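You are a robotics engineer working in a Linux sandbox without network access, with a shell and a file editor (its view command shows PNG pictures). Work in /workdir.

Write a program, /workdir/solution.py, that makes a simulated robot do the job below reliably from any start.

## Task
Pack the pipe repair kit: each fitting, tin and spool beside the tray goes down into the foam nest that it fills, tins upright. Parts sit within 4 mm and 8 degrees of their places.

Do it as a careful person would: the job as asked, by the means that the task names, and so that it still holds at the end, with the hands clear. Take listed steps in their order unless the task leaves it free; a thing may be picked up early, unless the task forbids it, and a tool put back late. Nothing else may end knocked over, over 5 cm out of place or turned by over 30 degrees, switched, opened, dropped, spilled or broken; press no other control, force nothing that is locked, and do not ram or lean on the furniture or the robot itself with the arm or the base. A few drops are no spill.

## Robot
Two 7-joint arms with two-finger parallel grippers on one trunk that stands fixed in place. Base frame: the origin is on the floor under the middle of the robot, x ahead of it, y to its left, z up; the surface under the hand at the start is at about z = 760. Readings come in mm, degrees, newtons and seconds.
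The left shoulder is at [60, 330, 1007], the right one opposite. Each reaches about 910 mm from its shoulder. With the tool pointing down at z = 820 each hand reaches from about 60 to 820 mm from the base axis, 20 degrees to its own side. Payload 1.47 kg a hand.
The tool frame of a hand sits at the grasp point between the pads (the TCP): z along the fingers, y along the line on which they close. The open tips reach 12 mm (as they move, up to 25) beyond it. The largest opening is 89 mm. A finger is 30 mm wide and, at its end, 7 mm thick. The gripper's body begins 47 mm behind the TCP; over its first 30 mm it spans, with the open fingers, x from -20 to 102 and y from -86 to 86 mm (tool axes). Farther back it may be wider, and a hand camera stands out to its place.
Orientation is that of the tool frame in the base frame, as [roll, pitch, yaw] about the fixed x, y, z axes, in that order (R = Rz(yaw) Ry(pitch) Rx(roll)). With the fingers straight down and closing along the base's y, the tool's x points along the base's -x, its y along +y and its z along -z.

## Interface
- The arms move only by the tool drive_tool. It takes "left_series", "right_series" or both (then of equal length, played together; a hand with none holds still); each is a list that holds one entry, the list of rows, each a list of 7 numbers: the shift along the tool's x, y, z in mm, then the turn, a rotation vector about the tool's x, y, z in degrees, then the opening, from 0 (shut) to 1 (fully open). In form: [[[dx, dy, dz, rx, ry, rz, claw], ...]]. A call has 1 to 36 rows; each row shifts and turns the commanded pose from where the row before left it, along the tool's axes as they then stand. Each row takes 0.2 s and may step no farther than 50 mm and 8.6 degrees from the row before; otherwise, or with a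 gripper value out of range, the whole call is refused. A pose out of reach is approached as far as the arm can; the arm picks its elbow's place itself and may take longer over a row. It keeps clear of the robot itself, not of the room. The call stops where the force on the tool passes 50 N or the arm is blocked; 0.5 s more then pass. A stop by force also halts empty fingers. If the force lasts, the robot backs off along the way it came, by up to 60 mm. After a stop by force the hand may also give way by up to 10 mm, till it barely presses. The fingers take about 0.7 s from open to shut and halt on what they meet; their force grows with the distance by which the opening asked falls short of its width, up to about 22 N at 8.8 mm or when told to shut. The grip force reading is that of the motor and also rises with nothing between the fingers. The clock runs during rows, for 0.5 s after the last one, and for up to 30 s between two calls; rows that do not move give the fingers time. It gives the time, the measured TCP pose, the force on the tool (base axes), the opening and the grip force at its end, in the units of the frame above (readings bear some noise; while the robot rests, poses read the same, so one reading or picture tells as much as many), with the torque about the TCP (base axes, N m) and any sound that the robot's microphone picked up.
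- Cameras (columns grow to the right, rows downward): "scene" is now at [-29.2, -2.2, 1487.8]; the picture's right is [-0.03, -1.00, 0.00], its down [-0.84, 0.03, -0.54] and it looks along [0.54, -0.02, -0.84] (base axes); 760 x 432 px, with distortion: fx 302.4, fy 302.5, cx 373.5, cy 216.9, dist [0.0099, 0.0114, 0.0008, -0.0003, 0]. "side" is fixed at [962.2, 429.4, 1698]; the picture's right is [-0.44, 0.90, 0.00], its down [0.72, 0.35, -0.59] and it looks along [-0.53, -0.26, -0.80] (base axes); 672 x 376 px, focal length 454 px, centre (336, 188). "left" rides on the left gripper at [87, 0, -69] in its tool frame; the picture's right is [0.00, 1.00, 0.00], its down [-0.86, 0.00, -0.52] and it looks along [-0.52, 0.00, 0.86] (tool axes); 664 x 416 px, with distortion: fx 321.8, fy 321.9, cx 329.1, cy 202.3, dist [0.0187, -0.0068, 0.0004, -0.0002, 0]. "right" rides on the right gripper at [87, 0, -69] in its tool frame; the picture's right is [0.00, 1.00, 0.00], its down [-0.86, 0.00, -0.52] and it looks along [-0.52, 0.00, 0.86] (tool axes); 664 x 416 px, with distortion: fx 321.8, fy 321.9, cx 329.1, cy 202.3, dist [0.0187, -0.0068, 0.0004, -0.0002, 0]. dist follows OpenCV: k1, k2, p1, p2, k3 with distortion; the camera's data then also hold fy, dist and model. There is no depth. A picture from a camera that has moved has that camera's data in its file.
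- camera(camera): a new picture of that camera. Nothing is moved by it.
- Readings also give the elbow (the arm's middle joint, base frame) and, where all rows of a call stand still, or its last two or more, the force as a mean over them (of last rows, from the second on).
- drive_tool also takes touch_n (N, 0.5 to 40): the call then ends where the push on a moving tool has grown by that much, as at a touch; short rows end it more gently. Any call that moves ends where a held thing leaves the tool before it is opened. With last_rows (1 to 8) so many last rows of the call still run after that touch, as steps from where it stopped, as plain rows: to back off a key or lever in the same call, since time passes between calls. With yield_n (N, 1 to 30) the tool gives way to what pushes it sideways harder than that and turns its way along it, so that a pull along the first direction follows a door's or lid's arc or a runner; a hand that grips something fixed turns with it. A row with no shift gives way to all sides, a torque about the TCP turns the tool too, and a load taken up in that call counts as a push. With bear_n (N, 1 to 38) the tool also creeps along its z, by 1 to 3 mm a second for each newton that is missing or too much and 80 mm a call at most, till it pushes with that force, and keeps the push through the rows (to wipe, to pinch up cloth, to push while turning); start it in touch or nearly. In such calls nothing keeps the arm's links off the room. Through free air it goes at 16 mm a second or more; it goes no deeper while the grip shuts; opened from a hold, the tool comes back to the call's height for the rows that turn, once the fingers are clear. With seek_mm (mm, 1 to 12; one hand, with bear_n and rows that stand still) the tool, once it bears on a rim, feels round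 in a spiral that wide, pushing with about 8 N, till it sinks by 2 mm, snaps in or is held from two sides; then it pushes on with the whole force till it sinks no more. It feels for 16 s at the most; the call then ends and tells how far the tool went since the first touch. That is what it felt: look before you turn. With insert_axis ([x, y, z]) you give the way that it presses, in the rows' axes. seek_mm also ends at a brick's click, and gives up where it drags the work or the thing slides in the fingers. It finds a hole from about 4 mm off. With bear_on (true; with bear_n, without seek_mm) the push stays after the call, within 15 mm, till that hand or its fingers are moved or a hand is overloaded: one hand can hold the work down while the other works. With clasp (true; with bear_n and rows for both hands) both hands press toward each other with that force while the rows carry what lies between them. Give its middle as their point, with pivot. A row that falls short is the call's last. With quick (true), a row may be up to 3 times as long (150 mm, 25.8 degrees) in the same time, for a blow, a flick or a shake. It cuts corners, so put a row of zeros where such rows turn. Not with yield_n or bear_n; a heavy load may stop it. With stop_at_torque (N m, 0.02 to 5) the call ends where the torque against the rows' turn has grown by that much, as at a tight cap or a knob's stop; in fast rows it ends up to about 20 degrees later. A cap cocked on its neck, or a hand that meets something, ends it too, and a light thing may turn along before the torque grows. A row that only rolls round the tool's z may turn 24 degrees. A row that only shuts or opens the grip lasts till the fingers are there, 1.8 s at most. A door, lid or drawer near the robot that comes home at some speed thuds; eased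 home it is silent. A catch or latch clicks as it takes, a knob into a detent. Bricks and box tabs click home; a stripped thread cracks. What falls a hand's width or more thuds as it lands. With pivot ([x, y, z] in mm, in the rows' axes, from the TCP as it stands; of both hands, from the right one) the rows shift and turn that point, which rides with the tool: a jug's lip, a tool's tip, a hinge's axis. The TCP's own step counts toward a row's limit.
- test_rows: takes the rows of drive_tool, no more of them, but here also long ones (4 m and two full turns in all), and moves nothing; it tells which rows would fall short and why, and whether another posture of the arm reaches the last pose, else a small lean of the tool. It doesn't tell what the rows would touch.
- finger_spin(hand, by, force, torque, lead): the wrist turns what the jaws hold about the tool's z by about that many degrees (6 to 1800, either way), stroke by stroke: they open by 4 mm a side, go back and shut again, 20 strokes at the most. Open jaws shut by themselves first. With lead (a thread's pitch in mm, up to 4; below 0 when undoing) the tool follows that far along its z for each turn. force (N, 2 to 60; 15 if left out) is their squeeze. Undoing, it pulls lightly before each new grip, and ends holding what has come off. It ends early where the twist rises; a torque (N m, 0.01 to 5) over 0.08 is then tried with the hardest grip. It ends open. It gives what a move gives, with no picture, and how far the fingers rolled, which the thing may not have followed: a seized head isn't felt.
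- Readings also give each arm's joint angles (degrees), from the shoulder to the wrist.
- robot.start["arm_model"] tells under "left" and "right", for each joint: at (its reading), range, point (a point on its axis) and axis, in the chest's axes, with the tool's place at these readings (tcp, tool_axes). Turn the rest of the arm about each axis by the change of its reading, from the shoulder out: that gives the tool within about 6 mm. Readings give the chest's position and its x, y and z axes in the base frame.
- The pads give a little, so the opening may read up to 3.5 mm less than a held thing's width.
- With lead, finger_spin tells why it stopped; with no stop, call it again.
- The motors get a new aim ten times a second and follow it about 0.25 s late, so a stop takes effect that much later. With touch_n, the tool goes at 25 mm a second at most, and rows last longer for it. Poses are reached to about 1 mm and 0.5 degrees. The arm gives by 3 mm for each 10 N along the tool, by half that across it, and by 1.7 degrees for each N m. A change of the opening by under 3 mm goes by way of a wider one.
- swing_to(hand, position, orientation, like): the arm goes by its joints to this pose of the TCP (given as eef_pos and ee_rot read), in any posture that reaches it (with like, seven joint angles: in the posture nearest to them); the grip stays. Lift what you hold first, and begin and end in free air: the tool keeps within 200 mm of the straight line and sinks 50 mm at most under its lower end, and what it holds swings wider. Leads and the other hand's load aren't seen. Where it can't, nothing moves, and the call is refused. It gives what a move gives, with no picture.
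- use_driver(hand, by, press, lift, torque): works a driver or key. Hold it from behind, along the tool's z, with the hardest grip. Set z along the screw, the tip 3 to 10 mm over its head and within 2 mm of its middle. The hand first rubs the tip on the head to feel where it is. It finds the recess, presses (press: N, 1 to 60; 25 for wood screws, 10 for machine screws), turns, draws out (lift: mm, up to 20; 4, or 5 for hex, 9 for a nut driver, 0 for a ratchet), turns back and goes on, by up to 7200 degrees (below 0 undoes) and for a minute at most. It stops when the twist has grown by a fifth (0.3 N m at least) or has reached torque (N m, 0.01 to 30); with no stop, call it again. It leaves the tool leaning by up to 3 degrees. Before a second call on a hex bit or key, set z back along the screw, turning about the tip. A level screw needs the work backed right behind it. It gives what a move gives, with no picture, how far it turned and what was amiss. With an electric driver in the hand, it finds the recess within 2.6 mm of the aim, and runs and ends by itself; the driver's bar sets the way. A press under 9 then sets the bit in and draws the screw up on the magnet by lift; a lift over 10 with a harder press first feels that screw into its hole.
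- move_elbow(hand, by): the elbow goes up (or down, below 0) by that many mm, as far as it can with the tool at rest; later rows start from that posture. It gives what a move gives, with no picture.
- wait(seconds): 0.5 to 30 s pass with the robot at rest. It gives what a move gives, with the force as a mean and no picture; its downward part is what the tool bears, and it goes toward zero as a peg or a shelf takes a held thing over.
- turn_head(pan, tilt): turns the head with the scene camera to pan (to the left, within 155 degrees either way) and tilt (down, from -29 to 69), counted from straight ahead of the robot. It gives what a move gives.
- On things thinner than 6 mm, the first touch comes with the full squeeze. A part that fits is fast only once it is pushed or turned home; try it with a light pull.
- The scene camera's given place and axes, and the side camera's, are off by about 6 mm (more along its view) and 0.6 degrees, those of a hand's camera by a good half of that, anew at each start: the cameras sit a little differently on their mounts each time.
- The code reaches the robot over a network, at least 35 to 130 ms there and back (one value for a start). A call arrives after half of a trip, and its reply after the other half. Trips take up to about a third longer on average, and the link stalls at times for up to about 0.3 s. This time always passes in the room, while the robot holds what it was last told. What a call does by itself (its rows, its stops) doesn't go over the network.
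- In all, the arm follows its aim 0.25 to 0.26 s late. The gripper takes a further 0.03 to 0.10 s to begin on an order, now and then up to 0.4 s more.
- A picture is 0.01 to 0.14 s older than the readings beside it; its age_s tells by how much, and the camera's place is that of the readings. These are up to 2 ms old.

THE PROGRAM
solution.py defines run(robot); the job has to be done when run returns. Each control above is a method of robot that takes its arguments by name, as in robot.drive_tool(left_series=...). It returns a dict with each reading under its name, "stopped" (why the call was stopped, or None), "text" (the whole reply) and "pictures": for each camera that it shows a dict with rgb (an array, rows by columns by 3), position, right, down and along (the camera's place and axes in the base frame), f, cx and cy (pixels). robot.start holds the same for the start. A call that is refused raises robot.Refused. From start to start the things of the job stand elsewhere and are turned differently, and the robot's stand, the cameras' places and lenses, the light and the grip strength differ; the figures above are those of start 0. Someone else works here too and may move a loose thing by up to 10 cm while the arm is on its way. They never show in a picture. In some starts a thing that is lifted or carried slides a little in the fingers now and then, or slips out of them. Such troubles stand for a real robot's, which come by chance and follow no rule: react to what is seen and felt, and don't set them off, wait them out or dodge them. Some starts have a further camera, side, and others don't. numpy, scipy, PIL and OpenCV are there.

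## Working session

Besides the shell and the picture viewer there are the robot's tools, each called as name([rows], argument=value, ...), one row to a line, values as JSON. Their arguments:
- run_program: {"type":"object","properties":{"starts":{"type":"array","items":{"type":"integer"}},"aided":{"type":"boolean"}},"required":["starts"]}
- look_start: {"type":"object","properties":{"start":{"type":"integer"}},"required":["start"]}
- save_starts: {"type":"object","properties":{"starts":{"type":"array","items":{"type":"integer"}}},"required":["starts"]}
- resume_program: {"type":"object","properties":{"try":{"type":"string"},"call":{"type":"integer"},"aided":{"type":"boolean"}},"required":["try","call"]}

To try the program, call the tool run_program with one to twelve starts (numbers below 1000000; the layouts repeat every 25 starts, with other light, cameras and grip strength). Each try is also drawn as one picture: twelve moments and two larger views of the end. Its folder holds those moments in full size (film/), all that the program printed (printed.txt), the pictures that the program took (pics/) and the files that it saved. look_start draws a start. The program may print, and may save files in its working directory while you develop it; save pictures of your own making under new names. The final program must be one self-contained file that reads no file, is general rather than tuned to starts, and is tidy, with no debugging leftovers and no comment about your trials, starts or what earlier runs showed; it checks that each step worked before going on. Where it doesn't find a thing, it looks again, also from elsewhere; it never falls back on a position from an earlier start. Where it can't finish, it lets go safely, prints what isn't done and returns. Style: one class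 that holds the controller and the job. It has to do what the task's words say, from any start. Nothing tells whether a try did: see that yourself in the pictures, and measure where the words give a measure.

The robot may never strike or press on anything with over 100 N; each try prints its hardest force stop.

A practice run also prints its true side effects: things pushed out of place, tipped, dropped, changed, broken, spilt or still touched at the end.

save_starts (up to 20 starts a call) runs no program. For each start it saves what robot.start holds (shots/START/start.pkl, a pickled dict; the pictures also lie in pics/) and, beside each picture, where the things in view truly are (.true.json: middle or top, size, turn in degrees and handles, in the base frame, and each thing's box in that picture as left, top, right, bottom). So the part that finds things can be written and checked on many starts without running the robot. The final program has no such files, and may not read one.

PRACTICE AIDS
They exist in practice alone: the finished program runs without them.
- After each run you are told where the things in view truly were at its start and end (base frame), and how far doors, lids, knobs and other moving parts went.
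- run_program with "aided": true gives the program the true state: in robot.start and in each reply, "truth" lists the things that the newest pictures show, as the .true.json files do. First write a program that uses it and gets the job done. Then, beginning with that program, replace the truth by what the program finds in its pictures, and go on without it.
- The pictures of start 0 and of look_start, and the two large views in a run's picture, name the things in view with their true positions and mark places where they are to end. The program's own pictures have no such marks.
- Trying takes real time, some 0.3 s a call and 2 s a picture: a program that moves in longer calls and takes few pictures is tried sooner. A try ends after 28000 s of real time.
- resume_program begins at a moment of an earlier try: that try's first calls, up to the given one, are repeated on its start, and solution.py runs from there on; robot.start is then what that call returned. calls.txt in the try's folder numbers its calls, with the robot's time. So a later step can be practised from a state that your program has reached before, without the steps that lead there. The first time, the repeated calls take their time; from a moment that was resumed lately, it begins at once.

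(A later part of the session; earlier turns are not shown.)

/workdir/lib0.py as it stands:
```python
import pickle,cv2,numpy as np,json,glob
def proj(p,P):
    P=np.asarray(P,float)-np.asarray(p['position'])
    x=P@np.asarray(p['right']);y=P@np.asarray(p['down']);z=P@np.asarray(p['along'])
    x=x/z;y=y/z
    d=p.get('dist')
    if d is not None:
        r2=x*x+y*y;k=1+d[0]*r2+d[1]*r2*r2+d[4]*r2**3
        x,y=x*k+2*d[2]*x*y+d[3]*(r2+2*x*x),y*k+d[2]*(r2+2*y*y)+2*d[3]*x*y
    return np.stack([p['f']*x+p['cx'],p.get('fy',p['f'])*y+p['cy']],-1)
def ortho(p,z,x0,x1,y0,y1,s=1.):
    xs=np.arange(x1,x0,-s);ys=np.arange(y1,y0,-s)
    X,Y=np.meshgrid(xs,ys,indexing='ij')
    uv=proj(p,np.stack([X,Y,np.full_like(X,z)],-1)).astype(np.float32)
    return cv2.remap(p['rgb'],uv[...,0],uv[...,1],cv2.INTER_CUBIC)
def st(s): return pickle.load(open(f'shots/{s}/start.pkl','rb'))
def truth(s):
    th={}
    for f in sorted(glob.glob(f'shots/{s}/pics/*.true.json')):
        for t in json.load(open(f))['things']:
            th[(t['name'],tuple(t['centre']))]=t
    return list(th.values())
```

View /workdir/v/a.png

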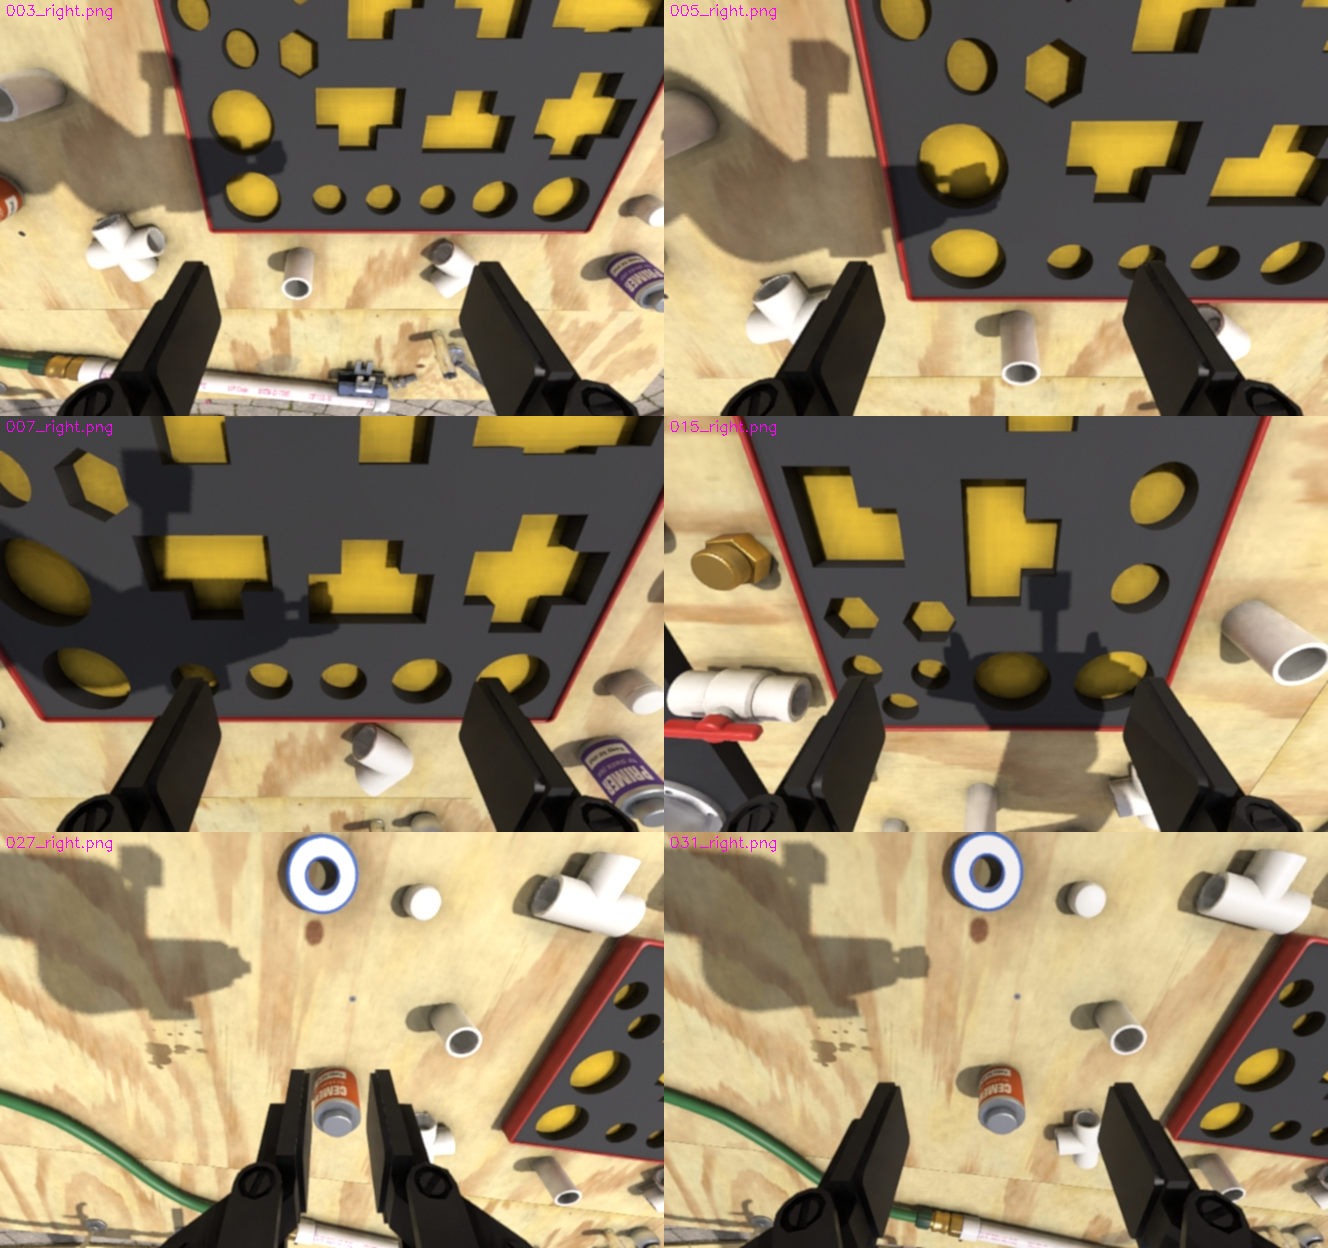

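```bash
cd /workdir; python3 -c "
import pickle
L=pickle.load(open('runs/003_start0/log.pkl','rb'))
seen=set()
for c,r,l in L:
    for t in r['truth']:
        k=(t['name'],tuple(t['centre']))
        if k not in seen: seen.add(k); print(t)
print(L[0][1]['text']); print(L[0][1]['taken']); print(L[0][2].keys())
"; grep -n "allow\|short\|reach" runs/003_start0/printed.txt | head; python3 -c "import torch" ; python3 -c "import numba"; python3 -c "import sklearn"; python3 -c "import matplotlib"; which gcc
```

```text
{'name': 'cement tin', 'centre': [563.0, -367.0, 796.0], 'size': [51.0, 51.0, 73.0], 'yaw': 40.0, 'tilt': 0, 'foot_top_z': [760.0, 833.0]}
{'name': 'primer tin', 'centre': [666.0, 359.0, 792.0], 'size': [42.0, 42.0, 65.0], 'yaw': -134.0, 'tilt': 0, 'foot_top_z': [760.0, 825.0]}
{'name': 'slip coupling', 'centre': [579.0, 471.0, 787.0], 'size': [33.0, 33.0, 54.0], 'yaw': 3.0, 'tilt': 0, 'foot_top_z': [760.0, 814.0]}
{'name': 'slip coupling', 'centre': [453.0, -266.0, 787.0], 'size': [33.0, 33.0, 54.0], 'yaw': 129.0, 'tilt': 0, 'foot_top_z': [760.0, 814.0]}
{'name': 'slip coupling', 'centre': [656.0, -42.0, 787.0], 'size': [33.0, 33.0, 54.0], 'yaw': -96.0, 'tilt': 0, 'foot_top_z': [760.0, 814.0]}
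{'name': 'thread tape spool', 'centre': [488.0, 485.0, 771.0], 'size': [58.0, 58.0, 23.0], 'yaw': 110.0, 'tilt': 0, 'foot_top_z': [760.0, 783.0]}
{'name': 'thread tape spool', 'centre': [339.0, -420.0, 771.0], 'size': [58.0, 58.0, 23.0], 'yaw': -59.0, 'tilt': 0, 'foot_top_z': [760.0, 783.0]}
{'name': 'slip cross', 'centre': [629.0, -240.0, 777.0], 'size': [76.0, 76.0, 33.0], 'yaw': 16.0, 'tilt': 0, 'foot_top_z': [760.0, 793.0]}
{'name': 'slip tee', 'centre': [476.0, 374.0, 777.0], 'size': [76.0, 55.0, 33.0], 'yaw': 88.0, 'tilt': 0, 'foot_top_z': [760.0, 793.0]}
{'name': 'slip tee', 'centre': [314.0, -195.0, 777.0], 'size': [76.0, 55.0, 33.0], 'yaw': 87.0, 'tilt': 0, 'foot_top_z': [760.0, 793.0]}
{'name': 'red-handled valve', 'centre': [269.0, -100.0, 790.0], 'size': [86.0, 42.0, 60.0], 'yaw': 174.0, 'tilt': 0, 'foot_top_z': [760.0, 820.0]}
{'name': 'slip elbow', 'centre': [661.0, 141.0, 777.0], 'size': [55.0, 55.0, 33.0], 'yaw': -128.0, 'tilt': 0, 'foot_top_z': [760.0, 793.0]}
{'name': 'slip elbow', 'centre': [286.0, 298.0, 777.0], 'size': [55.0, 55.0, 33.0], 'yaw': -49.0, 'tilt': 0, 'foot_top_z': [760.0, 793.0]}
{'name': 'brass hex plug', 'centre': [300.0, 10.0, 775.0], 'size': [30.0, 35.0, 31.0], 'yaw': -26.0, 'tilt': 0, 'foot_top_z': [760.0, 791.0]}
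{'name': 'brass hex plug', 'centre': [337.0, 411.0, 775.0], 'size': [30.0, 35.0, 31.0], 'yaw': -165.0, 'tilt': 0, 'foot_top_z': [760.0, 791.0]}
{'name': 'pipe end cap', 'centre': [579.0, 342.0, 773.0], 'size': [27.0, 27.0, 26.0], 'yaw': 170.0, 'tilt': 0, 'foot_top_z': [760.0, 787.0]}
taken

dict_keys(['stopped', 'text', 'clock', 'left_eef_pos', 'left_ee_rot', 'left_ft_force', 'left_moment', 'left_width', 'left_finger_force', 'left_joint angles', 'left_elbow', 'right_eef_pos', 'right_ee_rot', 'right_ft_force', 'right_moment', 'right_width', 'right_finger_force', 'right_joint angles', 'right_elbow', "right joints allow a turn about the tool's z of", 'chest position', 'chest axes', 'head pan, tilt', 'truth', 'pictures'])
21:left joints allow a turn about the tool's z of: [360.0, -120.0]Traceback (most recent call last):
  File "<string>", line 1, in <module>
    import torch
ModuleNotFoundError: No module named 'torch'
Traceback (most recent call last):
  File "<string>", line 1, in <module>
    import numba
ModuleNotFoundError: No module named 'numba'
Traceback (most recent call last):
  File "<string>", line 1, in <module>
    import sklearn
ModuleNotFoundError: No module named 'sklearn'
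Traceback (most recent call last):
  File "<string>", line 1, in <module>
    import matplotlib
ModuleNotFoundError: No module named 'matplotlib'
which: no gcc in (/usr/local/sbin:/usr/local/bin:/usr/sbin:/usr/bin:/sbin:/bin)
```

```bash
cd /workdir; python3 -c "
from lib0 import *
L=pickle.load(open('runs/003_start0/log.pkl','rb'))
p=st(0)['pictures']['right']
im=ortho(p,788,330,630,-170,300,0.333)[:,:,::-1].copy()
p2=L[0][1]['pictures']['right']
for x in range(340,630,20): 
    cv2.line(im,(0,int((630-x)*3)),(12,int((630-x)*3)),(0,255,0)); cv2.putText(im,str(x),(14,int((630-x)*3)+4),0,.4,(0,255,0))
for y in range(-160,300,20): 
    cv2.line(im,(int((300-y)*3),0),(int((300-y)*3),12),(0,255,0)); cv2.putText(im,str(y),(int((300-y)*3)-12,24),0,.4,(0,255,0))
p=st(0)['pictures']['side']
im2=ortho(p,788,330,630,-170,300,0.333)[:,:,::-1].copy()
m=(im.sum(2)==0)
im[m]=im2[m]
cv2.imwrite('v/a.png',im)
"
```

```text
(no output)
```

View /workdir/v/a.png

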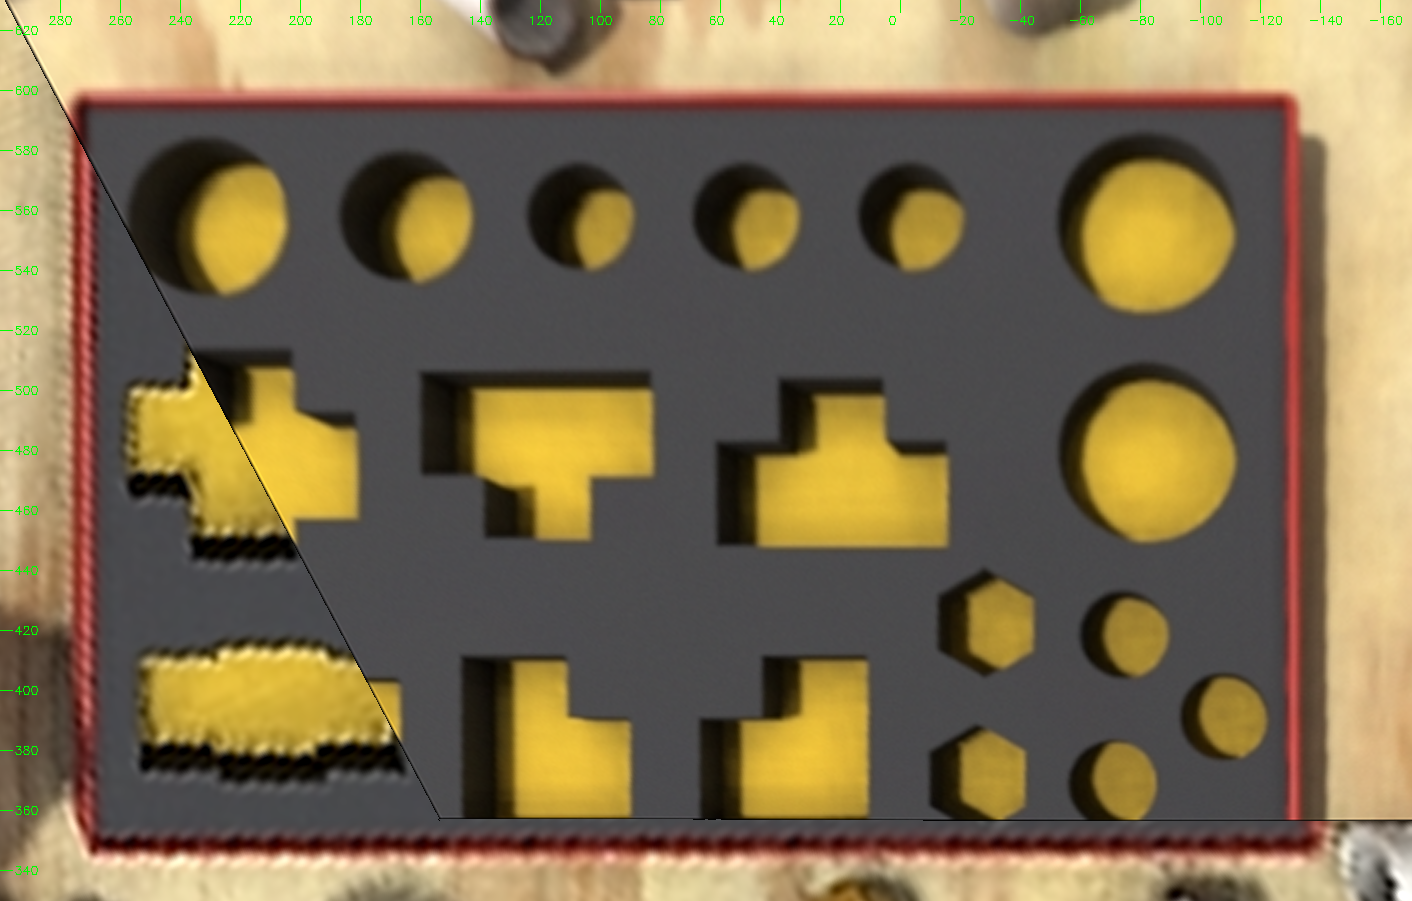

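```bash
cd /workdir; cat > motion.py <<'E'
import numpy as np, pickle, time, os
from scipy.spatial.transform import Rotation as Rot
SH={'left':np.array([60.,330]),'right':np.array([60.,-330])}
def wrap(a): return (a+180)%360-180
def frame(phi,lean=0):
    return Rot.from_euler('ZYX',[phi,-lean,180],degrees=True).as_matrix()
def azim(h,p):
    d=np.asarray(p[:2])-SH[h]; return np.degrees(np.arctan2(d[1],d[0]))
class X:
    def __init__(s,r):
        s.r=r; s.last=r.start; s.log=[]; s.claw={'left':1,'right':1}; s.truth=r.start.get('truth')
    def pose(s,h):
        return np.array(s.last[h+'_eef_pos']),Rot.from_euler('xyz',s.last[h+'_ee_rot'],degrees=True).as_matrix()
    def rows(s,h,p,phi,lean,claw,settle=2):
        p0,R0=s.pose(h)
        e=Rot.from_matrix(R0).as_euler('ZYX',degrees=True)
        l0=-e[1]
        r0=wrap(e[0]-azim(h,p0)); r1=wrap(phi-azim(h,p))
        q7=s.last[h+'_joint angles'][6]*(1 if h=='left' else -1)
        r0=q7+wrap(r0-q7)
        n=1
        while True:
            rows=[];pk,Rk=p0,R0
            for k in range(1,n+1):
                t=k/n; t=0.5*t+0.5*t*t*(3-2*t)
                q=p0+(p-p0)*t; Q=frame(azim(h,q)+r0+(r1-r0)*t,l0+(lean-l0)*t)
                rows.append([*(Rk.T@(q-pk)),*Rot.from_matrix(Rk.T@Q).as_rotvec(degrees=True),claw]); pk,Rk=q,Q
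            a=np.array(rows)
            if np.linalg.norm(a[:,:3],axis=1).max()<48 and np.linalg.norm(a[:,3:6],axis=1).max()<8.4: break
            n+=1
        return a.tolist()+[[0,0,0,0,0,0,claw]]*settle
    def go(s,h,p,phi,lean=0,claw=None,settle=2,**kw):
        if claw is None: claw=s.claw[h]
        s.claw[h]=claw
        p=np.array(p,float)
        rows=s.rows(h,p,phi,lean,claw,settle)
        t=time.time()
        for i in range(0,len(rows),36):
            s.last=s.r.drive_tool(**{h+'_series':[rows[i:i+36]]},**kw)
        q,Q=s.pose(h)
        print(h,p.round(1),round(phi),'err',(q-p).round(1),np.degrees(Rot.from_matrix(frame(phi,lean).T@Q).as_rotvec()).round(1),'n',len(rows),'t',s.last['clock'],'real %.1f'%(time.time()-t),s.last['stopped'],np.round(s.last[h+'_joint angles']).astype(int),s.last[h+'_ft_force'],s.last[h+'_width'])
    def pic(s,c,tag=''):
        r=s.r.camera(camera=c)
        s.log.append((c,tag,r['pictures'][c],dict(s.last,pictures=None),r.get('truth')))
        return r['pictures'][c]
    def save(s): pickle.dump(s.log,open('log.pkl','wb'))
E
cat motion.py > solution.py; cat >> solution.py <<'E'
def run(robot):
    x=X(robot)
    T=robot.start['truth']
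    park={'left':[300,520,1030],'right':[300,-520,1030]}
    x.go('left',park['left'],120)
    for h,sg in (('right',-1),('left',1)):
        for p,a,l in (([470,40,1000],0,30),([470,60,920],0,0),([450,60,900],90,30),([450,60,900],-90,30),([470,60,930],-sg*170,0),([520,60,900],0,-20),([430,130*sg+60,900],sg*60,0)):
            x.go(h,p,a,l); x.pic(h,'tray')
        for p in ([330,sg*130,1030],[330,sg*400,1030],[560,sg*400,1030],[560,sg*130,1030]):
            x.go(h,p,0,30); x.pic(h,'survey')
        seen=set()
        for t in T:
            c=np.array(t['centre'])
            if c[1]*sg<0 or t['name'] in seen or np.linalg.norm(c[:2]-SH[h])>640: continue
            seen.add(t['name'])
            az=azim(h,c)
            for a in (-100,0,80):
                x.go(h,[c[0],c[1],max(865,t['foot_top_z'][1]+45)],az+a); x.pic(h,t['name'])
            x.go(h,[c[0],c[1],900],az+80)
        if h=='right':
            for q in ([440,80],[430,190],[480,-83],[380,-300]):
                x.go(h,[*q,880],0,claw=0)
                x.go(h,[*q,825 if q[1]>-200 else 795],0)
                x.go(h,[*q,770],0,touch_n=3); print(x.last['text'])
                x.last=robot.wait(seconds=0.5); print(x.last['right_eef_pos'],x.last['right_ft_force'])
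                x.pic(h,'touch')
                x.go(h,[*q,880],0)
            for c in (0.3,0.6,0.87,1):
                x.go(h,[380,-330,830],0,claw=c,settle=4)
                x.go(h,[380,-330,800],0)
                x.go(h,[380,-330,760],0,touch_n=3)
                x.last=robot.wait(seconds=0.5); print(x.last['right_eef_pos'],x.last['right_ft_force'])
                x.pic(h,'touch')
                x.go(h,[380,-330,830],0)
            x.go(h,[380,-330,900],0)
        x.go(h,park[h],sg*120)
    x.pic('scene')
    x.save()
E
```

```text
(no output)
```

```bash
cd /workdir; sed -i 's/\[380,-300\]/[460,-500]/; s/380,-330/460,-500/g' solution.py; grep -n "460" solution.py
```

```text
67:            for q in ([440,80],[430,190],[480,-83],[460,-500]):
75:                x.go(h,[460,-500,830],0,claw=c,settle=4)
76:                x.go(h,[460,-500,800],0)
77:                x.go(h,[460,-500,760],0,touch_n=3)
80:                x.go(h,[460,-500,830],0)
81:            x.go(h,[460,-500,900],0)
```

run_program(starts=[0], aided=true)

```text
start 0: the program ran to its end; ended at 356 s after 189 calls; force stops 0; side effects: none; picture: runs/004_start0/film.png
truly, at the start (base frame, mm): cement tin middle [563.0, -367.0, 796.0], turned 40.0 degrees; primer tin middle [666.0, 359.0, 792.0], turned -134.0 degrees; slip coupling middle [579.0, 471.0, 787.0], turned 3.0 degrees; slip coupling middle [453.0, -266.0, 787.0], turned 129.0 degrees; slip coupling middle [656.0, -42.0, 787.0], turned -96.0 degrees; thread tape spool middle [488.0, 485.0, 771.0], turned 110.0 degrees; thread tape spool middle [339.0, -420.0, 771.0], turned -59.0 degrees; slip cross middle [629.0, -240.0, 777.0], turned 16.0 degrees; slip tee middle [476.0, 374.0, 777.0], turned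 88.0 degrees; slip tee middle [314.0, -195.0, 777.0], turned 87.0 degrees; red-handled valve middle [269.0, -100.0, 790.0], turned 174.0 degrees; slip elbow middle [661.0, 141.0, 777.0], turned -128.0 degrees; slip elbow middle [286.0, 298.0, 777.0], turned -49.0 degrees; brass hex plug middle [300.0, 10.0, 775.0], turned -26.0 degrees; brass hex plug middle [337.0, 411.0, 775.0], turned -165.0 degrees; pipe end cap middle [579.0, 342.0, 773.0], turned 170.0 degrees
truly, at the end (base frame, mm): cement tin middle [563.0, -367.0, 796.0], turned 40.0 degrees; primer tin middle [666.0, 359.0, 792.0], turned -134.0 degrees; slip coupling middle [579.0, 471.0, 787.0], turned 3.0 degrees; slip coupling middle [453.0, -266.0, 787.0], turned 129.0 degrees; slip coupling middle [656.0, -42.0, 787.0], turned -96.0 degrees; thread tape spool middle [488.0, 485.0, 771.0], turned 110.0 degrees; thread tape spool middle [339.0, -420.0, 771.0], turned -59.0 degrees; slip cross middle [629.0, -240.0, 777.0], turned 16.0 degrees; slip tee middle [476.0, 374.0, 777.0], turned 88.0 degrees; slip tee middle [314.0, -195.0, 777.0], turned 87.0 degrees; red-handled valve middle [269.0, -100.0, 790.0], turned 174.0 degrees; slip elbow middle [661.0, 141.0, 777.0], turned -128.0 degrees; slip elbow middle [286.0, 298.0, 777.0], turned -49.0 degrees; brass hex plug middle [300.0, 10.0, 775.0], turned -26.0 degrees; brass hex plug middle [337.0, 411.0, 775.0], turned -165.0 degrees; pipe end cap middle [579.0, 342.0, 773.0], turned 170.0 degrees
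 [ 78 -23 -93 125 -27  56 100] [-0.6, -0.3, -0.7] 88.9
left [476. 374. 865.] -94 err [-1.4 -0.1  1.1] [-0.2  0.1  0.1] n 31 t 297.9 real 6.8 None [ 89 -60 -82 131 -62  77 -55] [0.0, -1.0, 0.6] 88.9
left [476. 374. 865.] 6 err [-0.1 -0.8 -0.6] [ 0.3 -0.1 -0.2] n 17 t 302.0 real 4.0 None [ 86 -42 -86 133 -50  62  37] [0.1, -0.8, -0.5] 88.9
left [476. 374. 865.] 86 err [ 1.2  0.4 -0.2] [-0.   0.1  0.2] n 14 t 305.4 real 3.5 None [ 84 -23 -87 135 -31  51 103] [0.2, 0.0, -0.5] 88.9
left [476. 374. 900.] 86 err [-2.8  0.7 -0.3] [ 0.   0.1 -0.3] n 3 t 306.6 real 1.0 None [ 74 -25 -76 133 -29  57 103] [0.5, -0.1, 0.7] 88.9
left [661. 141. 865.] -117 err [ 2.3 -1.   3.1] [0.2 0.2 0.2] n 33 t 313.9 real 6.2 None [ 154  -66 -102   78  -64   84  -70] [-0.4, -0.1, -0.2] 88.9
left [661. 141. 865.] -17 err [ 0.2 -0.5 -0.6] [ 0.   0.2 -0.2] n 17 t 317.9 real 4.9 None [ 156  -59 -112   79  -54   77   28] [-0.1, -0.7, -0.3] 88.9
left [661. 141. 865.] 63 err [ 0.3 -0.3 -0.1] [ 0.1  0.1 -0.2] n 14 t 321.4 real 4.0 None [ 160  -53 -122   80  -45   73  104] [0.5, 0.3, 0.2] 88.9
left [661. 141. 900.] 63 err [2.  1.2 1.5] [ 0.1  0.1 -0.2] n 3 t 322.6 real 1.3 None [ 160  -51 -120   76  -44   77  102] [-1.0, 0.1, 0.3] 88.9
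left [300.  10. 865.] -153 err [-2.5  1.9 -1.5] [0.4 0.2 0.2] n 35 t 330.3 real 6.7 None [145 -65 -79 135 -65  79 -53] [-0.4, -0.1, 0.0] 88.9
left [300.  10. 865.] -53 err [ 0.6 -1.4  0.8] [ 0.1 -0.2 -0. ] n 17 t 334.4 real 3.4 None [142 -46 -82 136 -52  65  39] [-0.1, -0.1, 0.2] 88.9
left [300.  10. 865.] 27 err [-1.5  0.3 -0.7] [-0.   0.1  0.3] n 14 t 337.8 real 3.6 None [136 -28 -80 138 -36  53 107] [0.0, 0.4, 0.3] 88.9
left [300.  10. 900.] 27 err [-0.9  1.9  1.3] [ 0.   0.1 -0.2] n 3 t 339.0 real 1.0 None [131 -31 -72 136 -35  60 108] [1.0, -0.2, 0.3] 88.9
left [579. 342. 865.] -99 err [ 1.7 -2.1 -1.1] [0.2 0.4 0. ] n 21 t 343.8 real 5.2 None [113 -69 -88 108 -69  84 -58] [-0.4, -1.2, 0.1] 88.9
left [579. 342. 865.] 1 err [ 0.7  0.1 -0.9] [ 0.2 -0.1 -0.1] n 17 t 347.9 real 3.7 None [113 -58 -95 109 -60  76  38] [0.6, 0.0, -0.4] 88.9
left [579. 342. 865.] 81 err [-1.6 -0.4 -0.3] [0.3 0.1 0.3] n 14 t 351.3 real 2.2 None [ 115  -45 -104  111  -49   66  112] [-0.3, -1.2, -0.2] 88.9
left [579. 342. 900.] 81 err [ 0.4  1.2 -0.3] [-0.2  0.1 -0.2] n 3 t 352.6 real 1.1 None [113 -44 -99 109 -47  70 112] [-0.4, 0.4, 0.3] 88.9
left [ 300.  520. 1030.] 120 err [ 2.4 -1.7 -0.7] [0.1 0.1 0.1] n 12 t 355.6 real 2.5 None [ 35 -60 -46 134 -39  96 124] [0.0, -0.6, 0.3] 88.9
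```

```bash
cd /workdir; grep -v "^left_\|^right_\|^chest\|^head\|^clock\|allow" runs/004_start0/printed.txt | cut -c1-200 | awk 'NR<=16 || (NR>38 && NR<112)' | cut -c1-170
```

```text
left [ 300.  520. 1030.] 120 err [-1.4 -0.6 -0.3] [-0.1 -0.2 -0. ] n 11 t 2.8 real 2.9 None [-51 -35  10 138   6  77  75] [-0.3, -1.0, 0.7] 88.9
right [ 470.   40. 1000.] 0 err [ 0.4 -0.9  0.5] [ 0.  -0.1 -0.1] n 30 t 9.4 real 4.9 None [ 31   2  18 117 -33  45  69] [0.0, -0.5, 0.1] 88.8
right [470.  60. 920.] 0 err [-0.3  1.4 -0.3] [ 0.2  0.2 -0. ] n 7 t 11.4 real 1.6 None [27 22 19 98 -8 61 49] [-0.8, 0.4, 0.5] 88.8
right [450.  60. 900.] 90 err [ 0.  -0.5 -0.5] [-0.2 -0.4 -0. ] n 17 t 15.5 real 3.3 None [ -4  14  45 124  27  29 -73] [0.6, 0.4, -0.2] 88.8
right [450.  60. 900.] -90 err [ 0.2 -0.6  0.7] [-0.  -0.4 -0.2] n 29 t 21.9 real 5.6 None [ 54  39  -2  72 -17  92 145] [0.0, -0.4, -0.5] 88.8
right [470.  60. 930.] 170 err [ 1.3 -0.4 -1. ] [0.1 0.1 0.3] n 41 t 31.6 real 8.3 None [  17   23   32   97  -13   64 -118] [0.1, -0.1, 0.0] 88.8
right [520.  60. 900.] 0 err [-0.4 -0.4  0.6] [-0.3  0.  -0. ] n 28 t 37.8 real 5.1 None [33 46  5 60  8 90 36] [0.1, 0.3, 0.5] 88.8
right [430. -70. 900.] -60 err [ 0.1  0.1 -1. ] [ 0.1 -0.2  0. ] n 12 t 40.9 real 2.4 None [ 38   1  -3 127   0  51  95] [0.4, 0.5, 0.1] 88.8
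right [ 330. -130. 1030.] 0 err [ 0.4  1.  -0.5] [0.1 0.2 0.2] n 12 t 43.9 real 3.6 None [ 48 -46   1 153 -27  55  61] [0.5, -0.3, 0.1] 88.8
right [ 330. -400. 1030.] 0 err [ 0.2 -2.3  3.5] [-0.2 -0.1 -0.4] n 10 t 46.6 real 1.9 None [ 31 -84 -32 160 -43  74  21] [-0.8, -0.3, 0.0] 88.8
right [ 560. -400. 1030.] 0 err [ 3.   3.9 -2.5] [-0.  -0.1  0.3] n 8 t 48.8 real 2.3 None [ 68 -39 -66 129 -51  45  27] [0.2, 0.3, 0.2] 88.8
right [ 560. -130. 1030.] 0 err [-1.  -0.9 -1.9] [ 0.3 -0.1 -0.2] n 9 t 51.2 real 2.4 None [ 87 -12 -58 123 -37  41  50] [-0.2, 0.6, -0.9] 88.8
right [ 563. -367.  878.] -104 err [-1.7 -2.   1.8] [ 0.   0.1 -0.1] n 19 t 55.7 real 4.1 None [ 52  24 -62 116  25  55  82] [-0.9, 0.1, 0.0] 88.8
right [ 563. -367.  878.] -4 err [-2.6 -0.5  1.9] [-0.1  0.2  0.5] n 17 t 59.8 real 3.1 None [ 37  16 -44 117  14  52 -10] [-0.3, -0.4, -0.2] 88.8
right [ 563. -367.  878.] 76 err [1.  0.2 0.5] [ 0.1  0.1 -0.2] n 14 t 63.2 real 2.5 None [ 27  15 -33 116  10  52 -88] [-0.3, -0.4, 0.1] 88.8
right [ 563. -367.  900.] 76 err [-2.2 -2.   0.3] [ 0.1  0.1 -0.1] n 3 t 64.4 real 0.9 None [ 27  12 -33 116   8  55 -86] [0.2, 0.2, -0.3] 88.8
right [440.  80. 770.] 0 err [-0.7  1.1 37.4] [ 0.   0.1 -0.2] n 4 t 146.8 real 3.0 stopped in row 1 (right hand): the force on the tool changed by as much as was asked; 
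stopped in row 1 (right hand): the force on the tool changed by as much as was asked; the commanded pose now lies on the row's line, as far along as the tool got
[439.3, 81.2, 807.4] [0.9, -0.9, 0.4]
right [440.  80. 880.] 0 err [3.5 1.8 0.4] [ 0.   0.2 -0.2] n 4 t 149.3 real 1.6 None [ 70  25 -26 102  12  56  39] [0.8, 0.5, -0.2] 0.0
right [430. 190. 880.] 0 err [-2.1 -1.2  1.9] [-0.2 -0.4  0.4] n 5 t 150.9 real 1.8 None [ 70  39 -21  78  15  66  47] [-0.5, -0.4, 0.2] 0.0
right [430. 190. 825.] 0 err [-0.1 -0.8 -2.2] [-0.1  0.2 -0.1] n 4 t 152.2 real 1.4 None [ 70  43 -22  82  17  58  45] [-0.3, -1.1, 0.0] 0.0
right [430. 190. 770.] 0 err [ 1.1 -1.2 37.3] [ 0.3  0.2 -0.1] n 4 t 153.8 real 2.1 stopped in row 1 (right hand): the force on the tool changed by as much as was asked; 
stopped in row 1 (right hand): the force on the tool changed by as much as was asked; the commanded pose now lies on the row's line, as far along as the tool got
[431.1, 188.9, 807.3] [0.3, -1.3, 3.5]
right [430. 190. 880.] 0 err [-0.9 -1.8 -1.6] [-0.3  0.1 -0.1] n 4 t 156.3 real 2.1 None [ 70  39 -22  79  15  65  46] [-0.2, -0.1, -0.4] 0.0
right [480. -83. 880.] 0 err [-0.3  1.7 -0.8] [0.2 0.  0.1] n 10 t 158.8 real 3.4 None [ 62  11 -32 121   8  50  25] [0.3, 0.4, -0.4] 0.0
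right [480. -83. 825.] 0 err [-1.4  0.   0.4] [ 0.1 -0.1  0.1] n 4 t 160.2 real 1.4 None [ 60  17 -30 124  13  42  22] [-1.0, -0.4, 0.5] 0.0
right [480. -83. 770.] 0 err [-0.8 -0.8 22.3] [ 0.1 -0.1  0. ] n 4 t 162.5 real 2.7 stopped in row 2 (right hand): the force on the tool changed by as much as was asked; 
stopped in row 2 (right hand): the force on the tool changed by as much as was asked; the commanded pose now lies on the row's line, as far along as the tool got
[479.2, -83.8, 792.3] [-0.9, 0.5, -0.4]
right [480. -83. 880.] 0 err [ 1.7  0.  -0.2] [-0.2  0.1  0.1] n 4 t 165.0 real 1.8 None [ 60  11 -30 120   7  50  25] [-0.6, -0.8, -0.3] 0.0
right [ 460. -500.  880.] 0 err [3.  1.6 1.5] [-0.  -0.2 -0.3] n 13 t 168.2 real 3.2 None [ 31   1 -54 132   1  48 -24] [0.3, -0.5, -0.1] 0.0
right [ 460. -500.  795.] 0 err [-0.5 -1.  -2.5] [ 0.2 -0.1  0. ] n 4 t 169.5 real 1.4 None [ 24  16 -46 135  21  35 -38] [0.2, 0.4, -0.3] 0.0
right [ 460. -500.  770.] 0 err [-0.3 -0.9 14.5] [ 0.2 -0.1  0.1] n 3 t 170.8 real 1.7 stopped in row 1 (right hand): the force on the tool changed by as much as was aske
stopped in row 1 (right hand): the force on the tool changed by as much as was asked; the commanded pose now lies on the row's line, as far along as the tool got
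[459.6, -500.8, 784.5] [-0.1, -0.5, -0.1]
right [ 460. -500.  880.] 0 err [-1.3  1.5  2.5] [-0.2  0.2  0. ] n 4 t 173.3 real 1.4 None [ 31  -1 -54 133  -1  48 -22] [0.6, 0.5, 0.2] 0.0
right [ 460. -500.  830.] 0 err [-0.5  0.7 -0.2] [-0.1  0.   0. ] n 6 t 175.1 real 1.8 None [ 29   9 -52 135  11  40 -31] [-1.0, 0.7, -0.2] 26.8
right [ 460. -500.  800.] 0 err [0. 0. 1.] [-0.1  0.   0. ] n 3 t 176.2 real 1.3 None [ 26  15 -48 135  18  36 -36] [-0.5, -0.7, 0.3] 26.8
right [ 460. -500.  760.] 0 err [ 1.3 -0.2 25.1] [-0.1  0.   0. ] n 3 t 177.8 real 1.7 stopped in row 1 (right hand): the force on the tool changed by as much as was aske
[461.2, -500.0, 785.1] [-0.1, 1.4, 0.3]
right [ 460. -500.  830.] 0 err [0.3 0.6 1.5] [0.3 0.  0. ] n 3 t 180.1 real 1.3 None [ 28   9 -51 134  11  40 -31] [0.1, -0.4, -0.5] 26.8
right [ 460. -500.  830.] 0 err [-0.7 -0.1 -0.8] [-0.2 -0.1 -0. ] n 5 t 181.7 real 1.6 None [ 28   9 -51 135  11  40 -31] [-0.9, 0.8, -0.1] 52.9
right [ 460. -500.  800.] 0 err [ 0.  -1.4 -0.1] [-0.2 -0.1 -0. ] n 3 t 182.8 real 2.0 None [ 25  15 -47 135  18  36 -36] [-0.3, -0.1, -1.5] 52.9
right [ 460. -500.  760.] 0 err [-0.5  0.  22.7] [ 0.2 -0.1  0.1] n 3 t 184.4 real 1.5 stopped in row 1 (right hand): the force on the tool changed by as much as was aske
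[459.5, -500.0, 782.6] [-1.1, 0.5, 2.3]
right [ 460. -500.  830.] 0 err [-0.1 -0.6  0.2] [-0.2  0.1  0. ] n 3 t 186.7 real 1.3 None [ 27   9 -50 135  11  40 -31] [0.2, -0.3, -0.9] 52.9
right [ 460. -500.  830.] 0 err [-0.1 -0.6 -0.7] [ 0.3  0.1 -0. ] n 5 t 188.3 real 1.5 None [ 27   9 -50 135  12  40 -32] [-0.2, -0.4, 0.3] 76.9
right [ 460. -500.  800.] 0 err [-0.1  0.7  0.4] [-0.3 -0.3 -0. ] n 3 t 189.4 real 1.2 None [ 24  15 -47 135  18  36 -36] [-0.5, -0.4, -0.1] 76.9
right [ 460. -500.  760.] 0 err [ 0.4  0.  16.6] [ 0.1  0.1 -0. ] n 3 t 191.3 real 1.8 stopped in row 1 (right hand): the force on the tool changed by as much as was aske
[460.0, -499.3, 776.7] [0.6, -0.9, 0.9]
right [ 460. -500.  830.] 0 err [ 0.3  1.1 -3.2] [-0.3  0.  -0.1] n 4 t 193.8 real 1.7 None [ 26   9 -49 135  11  39 -31] [0.5, -0.3, -0.2] 76.8
right [ 460. -500.  830.] 0 err [ 0.2  0.  -0.6] [ 0.2 -0.  -0.1] n 5 t 195.4 real 1.7 None [ 26   9 -49 135  11  40 -31] [-0.2, -0.7, -0.2] 88.8
right [ 460. -500.  800.] 0 err [ 1.  -0.7 -1.3] [ 0.2 -0.  -0.1] n 3 t 196.6 real 1.4 None [ 23  15 -45 135  18  36 -37] [0.8, 0.4, 0.0] 88.8
right [ 460. -500.  760.] 0 err [ 0.2 -1.6 12.5] [-0.2  0.  -0.1] n 3 t 198.5 real 2.0 stopped in row 1 (right hand): the force on the tool changed by as much as was aske
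[460.2, -501.5, 772.4] [-0.8, 0.4, 2.2]
right [ 460. -500.  830.] 0 err [-1.8  1.7  0.8] [-0.1 -0.   0.4] n 4 t 201.0 real 1.9 None [ 26   8 -49 135  10  40 -30] [-0.2, -0.3, 0.2] 88.8
right [ 460. -500.  900.] 0 err [-1.  -0.8  2.1] [ 0.  -0.2 -0. ] n 4 t 202.4 real 1.6 None [ 27  -3 -50 130  -3  52 -21] [-0.5, 0.8, -0.5] 88.8
right [ 300. -520. 1030.] -120 err [ 1.9 -1.7 -2.7] [ 0.   0.2 -0.2] n 20 t 207.0 real 5.1 None [ -8 -37 -23 137 -14  78  96] [0.4, -0.9, 0.1] 88.8
left [ 470.   40. 1000.] 0 err [ 1.4 -0.1 -0.5] [-0.  -0.3  0.1] n 23 t 212.2 real 4.4 None [-19 -17  57 131  -7  35  44] [-1.0, 0.3, 0.5] 88.9
left [470.  60. 920.] 0 err [0.  1.2 0.5] [ 0.   0.4 -0.4] n 7 t 214.2 real 2.0 None [-22  12  59 117 -12  57  43] [0.4, -0.8, 0.2] 88.9
left [450.  60. 900.] 90 err [-1.6 -0.6  0.5] [-0.1  0.   0.3] n 16 t 218.1 real 2.9 None [ 10  26  41 100 -35  87 153] [-0.8, 0.7, 0.6] 88.9
left [450.  60. 900.] -90 err [-0.4  0.4 -0.3] [-0.3 -0.1 -0.3] n 29 t 224.6 real 6.2 None [ 34   0  -8 134  44  41 -96] [0.1, 0.8, 0.3] 88.9
left [470.  60. 930.] -170 err [ 0.4 -0.7  0.2] [ 0.2 -0.2  0.1] n 15 t 228.2 real 2.9 None [  36    6   -3  116    0   58 -137] [0.3, -0.1, -0.1] 88.9
left [520.  60. 900.] 0 err [ 1.   0.2 -0.1] [ 0.  0. -0.] n 28 t 234.5 real 7.2 None [ 40  32 -18  85  17  84  18] [-0.7, 0.2, -0.4] 88.9
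left [430. 190. 900.] 60 err [-1.1  0.2 -0.5] [-0.2  0.2 -0.2] n 12 t 237.7 real 2.8 None [ 44 -10 -23 139  -5  50  85] [0.2, 0.0, 0.1] 88.9
left [ 330.  130. 1030.] 0 err [0.4 0.4 1.5] [-0.1 -0.3  0.1] n 12 t 240.7 real 2.4 None [ 58 -46  -7 152 -33  59  66] [-0.7, 0.0, -0.1] 88.9
left [ 330.  400. 1030.] 0 err [-0.6 -1.2  0.2] [ 0.2  0.1 -0.2] n 9 t 243.2 real 2.3 None [ 39 -90 -34 160 -49  80  27] [-0.1, -0.7, 0.0] 88.9
left [ 560.  400. 1030.] 0 err [ 2.   0.2 -1. ] [-0.  -0.3  0.3] n 8 t 245.4 real 2.2 None [ 75 -52 -67 127 -63  57  33] [-1.3, 0.1, -0.2] 88.9
left [ 560.  130. 1030.] 0 err [-0.3  1.3 -1.1] [-0.1  0.4 -0.2] n 10 t 248.0 real 2.6 None [106 -25 -72 121 -53  50  60] [0.1, -0.3, -0.2] 88.9
left [666. 359. 870.] -97 err [-0.1 -1.   1.2] [-0.5 -0.1 -0.1] n 18 t 252.3 real 4.5 None [ 129  -63 -102   85  -62   82  -68] [0.5, -0.8, -0.8] 88.9
left [666. 359. 870.] 3 err [-0.7  0.1  0.1] [-0.1  0.2  0.3] n 17 t 256.4 real 4.3 None [ 131  -54 -112   87  -51   74   28] [-0.7, -0.6, 0.1] 88.9
left [666. 359. 870.] 83 err [-0.3 -1.1  0.5] [-0.4  0.1 -0.2] n 14 t 259.8 real 3.3 None [ 136  -46 -122   88  -41   68  104] [0.4, 0.7, 0.1] 88.9
left [666. 359. 900.] 83 err [ 0.8  0.9 -0.2] [ 0.1  0.1 -0.2] n 3 t 261.1 real 1.1 None [ 136  -45 -121   85  -40   72  103] [0.3, -0.4, 0.4] 88.9
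left [579. 471. 865.] -85 err [-0.6  1.4 -0.8] [ 0.   0.1 -0. ] n 27 t 267.1 real 5.4 None [102 -61 -95 105 -62  78 -62] [-0.3, 0.1, 0.3] 88.9
left [579. 471. 865.] 15 err [ 0.9 -1.7  1.2] [ 0.  -0.3  0.3] n 17 t 271.1 real 3.0 None [ 106  -47 -106  106  -49   68   31] [0.4, -0.3, 0.4] 88.9
left [579. 471. 865.] 95 err [-0.7  0.8 -0.3] [-0.1 -0.1 -0.1] n 14 t 274.6 real 3.1 None [ 111  -36 -117  108  -37   60  105] [0.8, 0.4, 0.2] 88.9
left [579. 471. 900.] 95 err [-0.1  1.2 -1.1] [-0.1 -0.1 -0.1] n 3 t 275.8 real 1.1 None [ 109  -34 -114  106  -34   64  103] [0.3, 0.0, -0.5] 88.9
left [488. 485. 865.] -80 err [ 0.7 -1.7  1.1] [ 0.  -0.2  0.1] n 29 t 282.3 real 4.0 None [ 82 -60 -86 124 -62  76 -57] [0.3, -0.6, 0.7] 88.9
left [488. 485. 865.] 20 err [-0.2 -0.7  0. ] [ 0.1 -0.3 -0.2] n 17 t 286.4 real 2.7 None [ 82 -42 -93 125 -48  63  35] [-0.7, -1.0, 0.5] 88.9
left [488. 485. 865.] 100 err [-0.4  0.3 -0.1] [-0.2  0.1  0.3] n 14 t 289.9 real 2.7 None [  84  -24 -101  128  -31   52  103] [0.0, 0.0, -0.6] 88.9
left [488. 485. 900.] 100 err [ 0.3  1.5 -1.3] [-0.1 -0.3 -0.2] n 3 t 291.1 real 1.5 None [ 78 -23 -93 125 -27  56 100] [-0.6, -0.3, -0.7] 88.9
left [476. 374. 865.] -94 err [-1.4 -0.1  1.1] [-0.2  0.1  0.1] n 31 t 297.9 real 6.8 None [ 89 -60 -82 131 -62  77 -55] [0.0, -1.0, 0.6] 88.9
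left [476. 374. 865.] 6 err [-0.1 -0.8 -0.6] [ 0.3 -0.1 -0.2] n 17 t 302.0 real 4.0 None [ 86 -42 -86 133 -50  62  37] [0.1, -0.8, -0.5] 88.9
left [476. 374. 865.] 86 err [ 1.2  0.4 -0.2] [-0.   0.1  0.2] n 14 t 305.4 real 3.5 None [ 84 -23 -87 135 -31  51 103] [0.2, 0.0, -0.5] 88.9
left [476. 374. 900.] 86 err [-2.8  0.7 -0.3] [ 0.   0.1 -0.3] n 3 t 306.6 real 1.0 None [ 74 -25 -76 133 -29  57 103] [0.5, -0.1, 0.7] 88.9
left [661. 141. 865.] -117 err [ 2.3 -1.   3.1] [0.2 0.2 0.2] n 33 t 313.9 real 6.2 None [ 154  -66 -102   78  -64   84  -70] [-0.4, -0.1, -0.2] 88.9
left [661. 141. 865.] -17 err [ 0.2 -0.5 -0.6] [ 0.   0.2 -0.2] n 17 t 317.9 real 4.9 None [ 156  -59 -112   79  -54   77   28] [-0.1, -0.7, -0.3] 88.9
```

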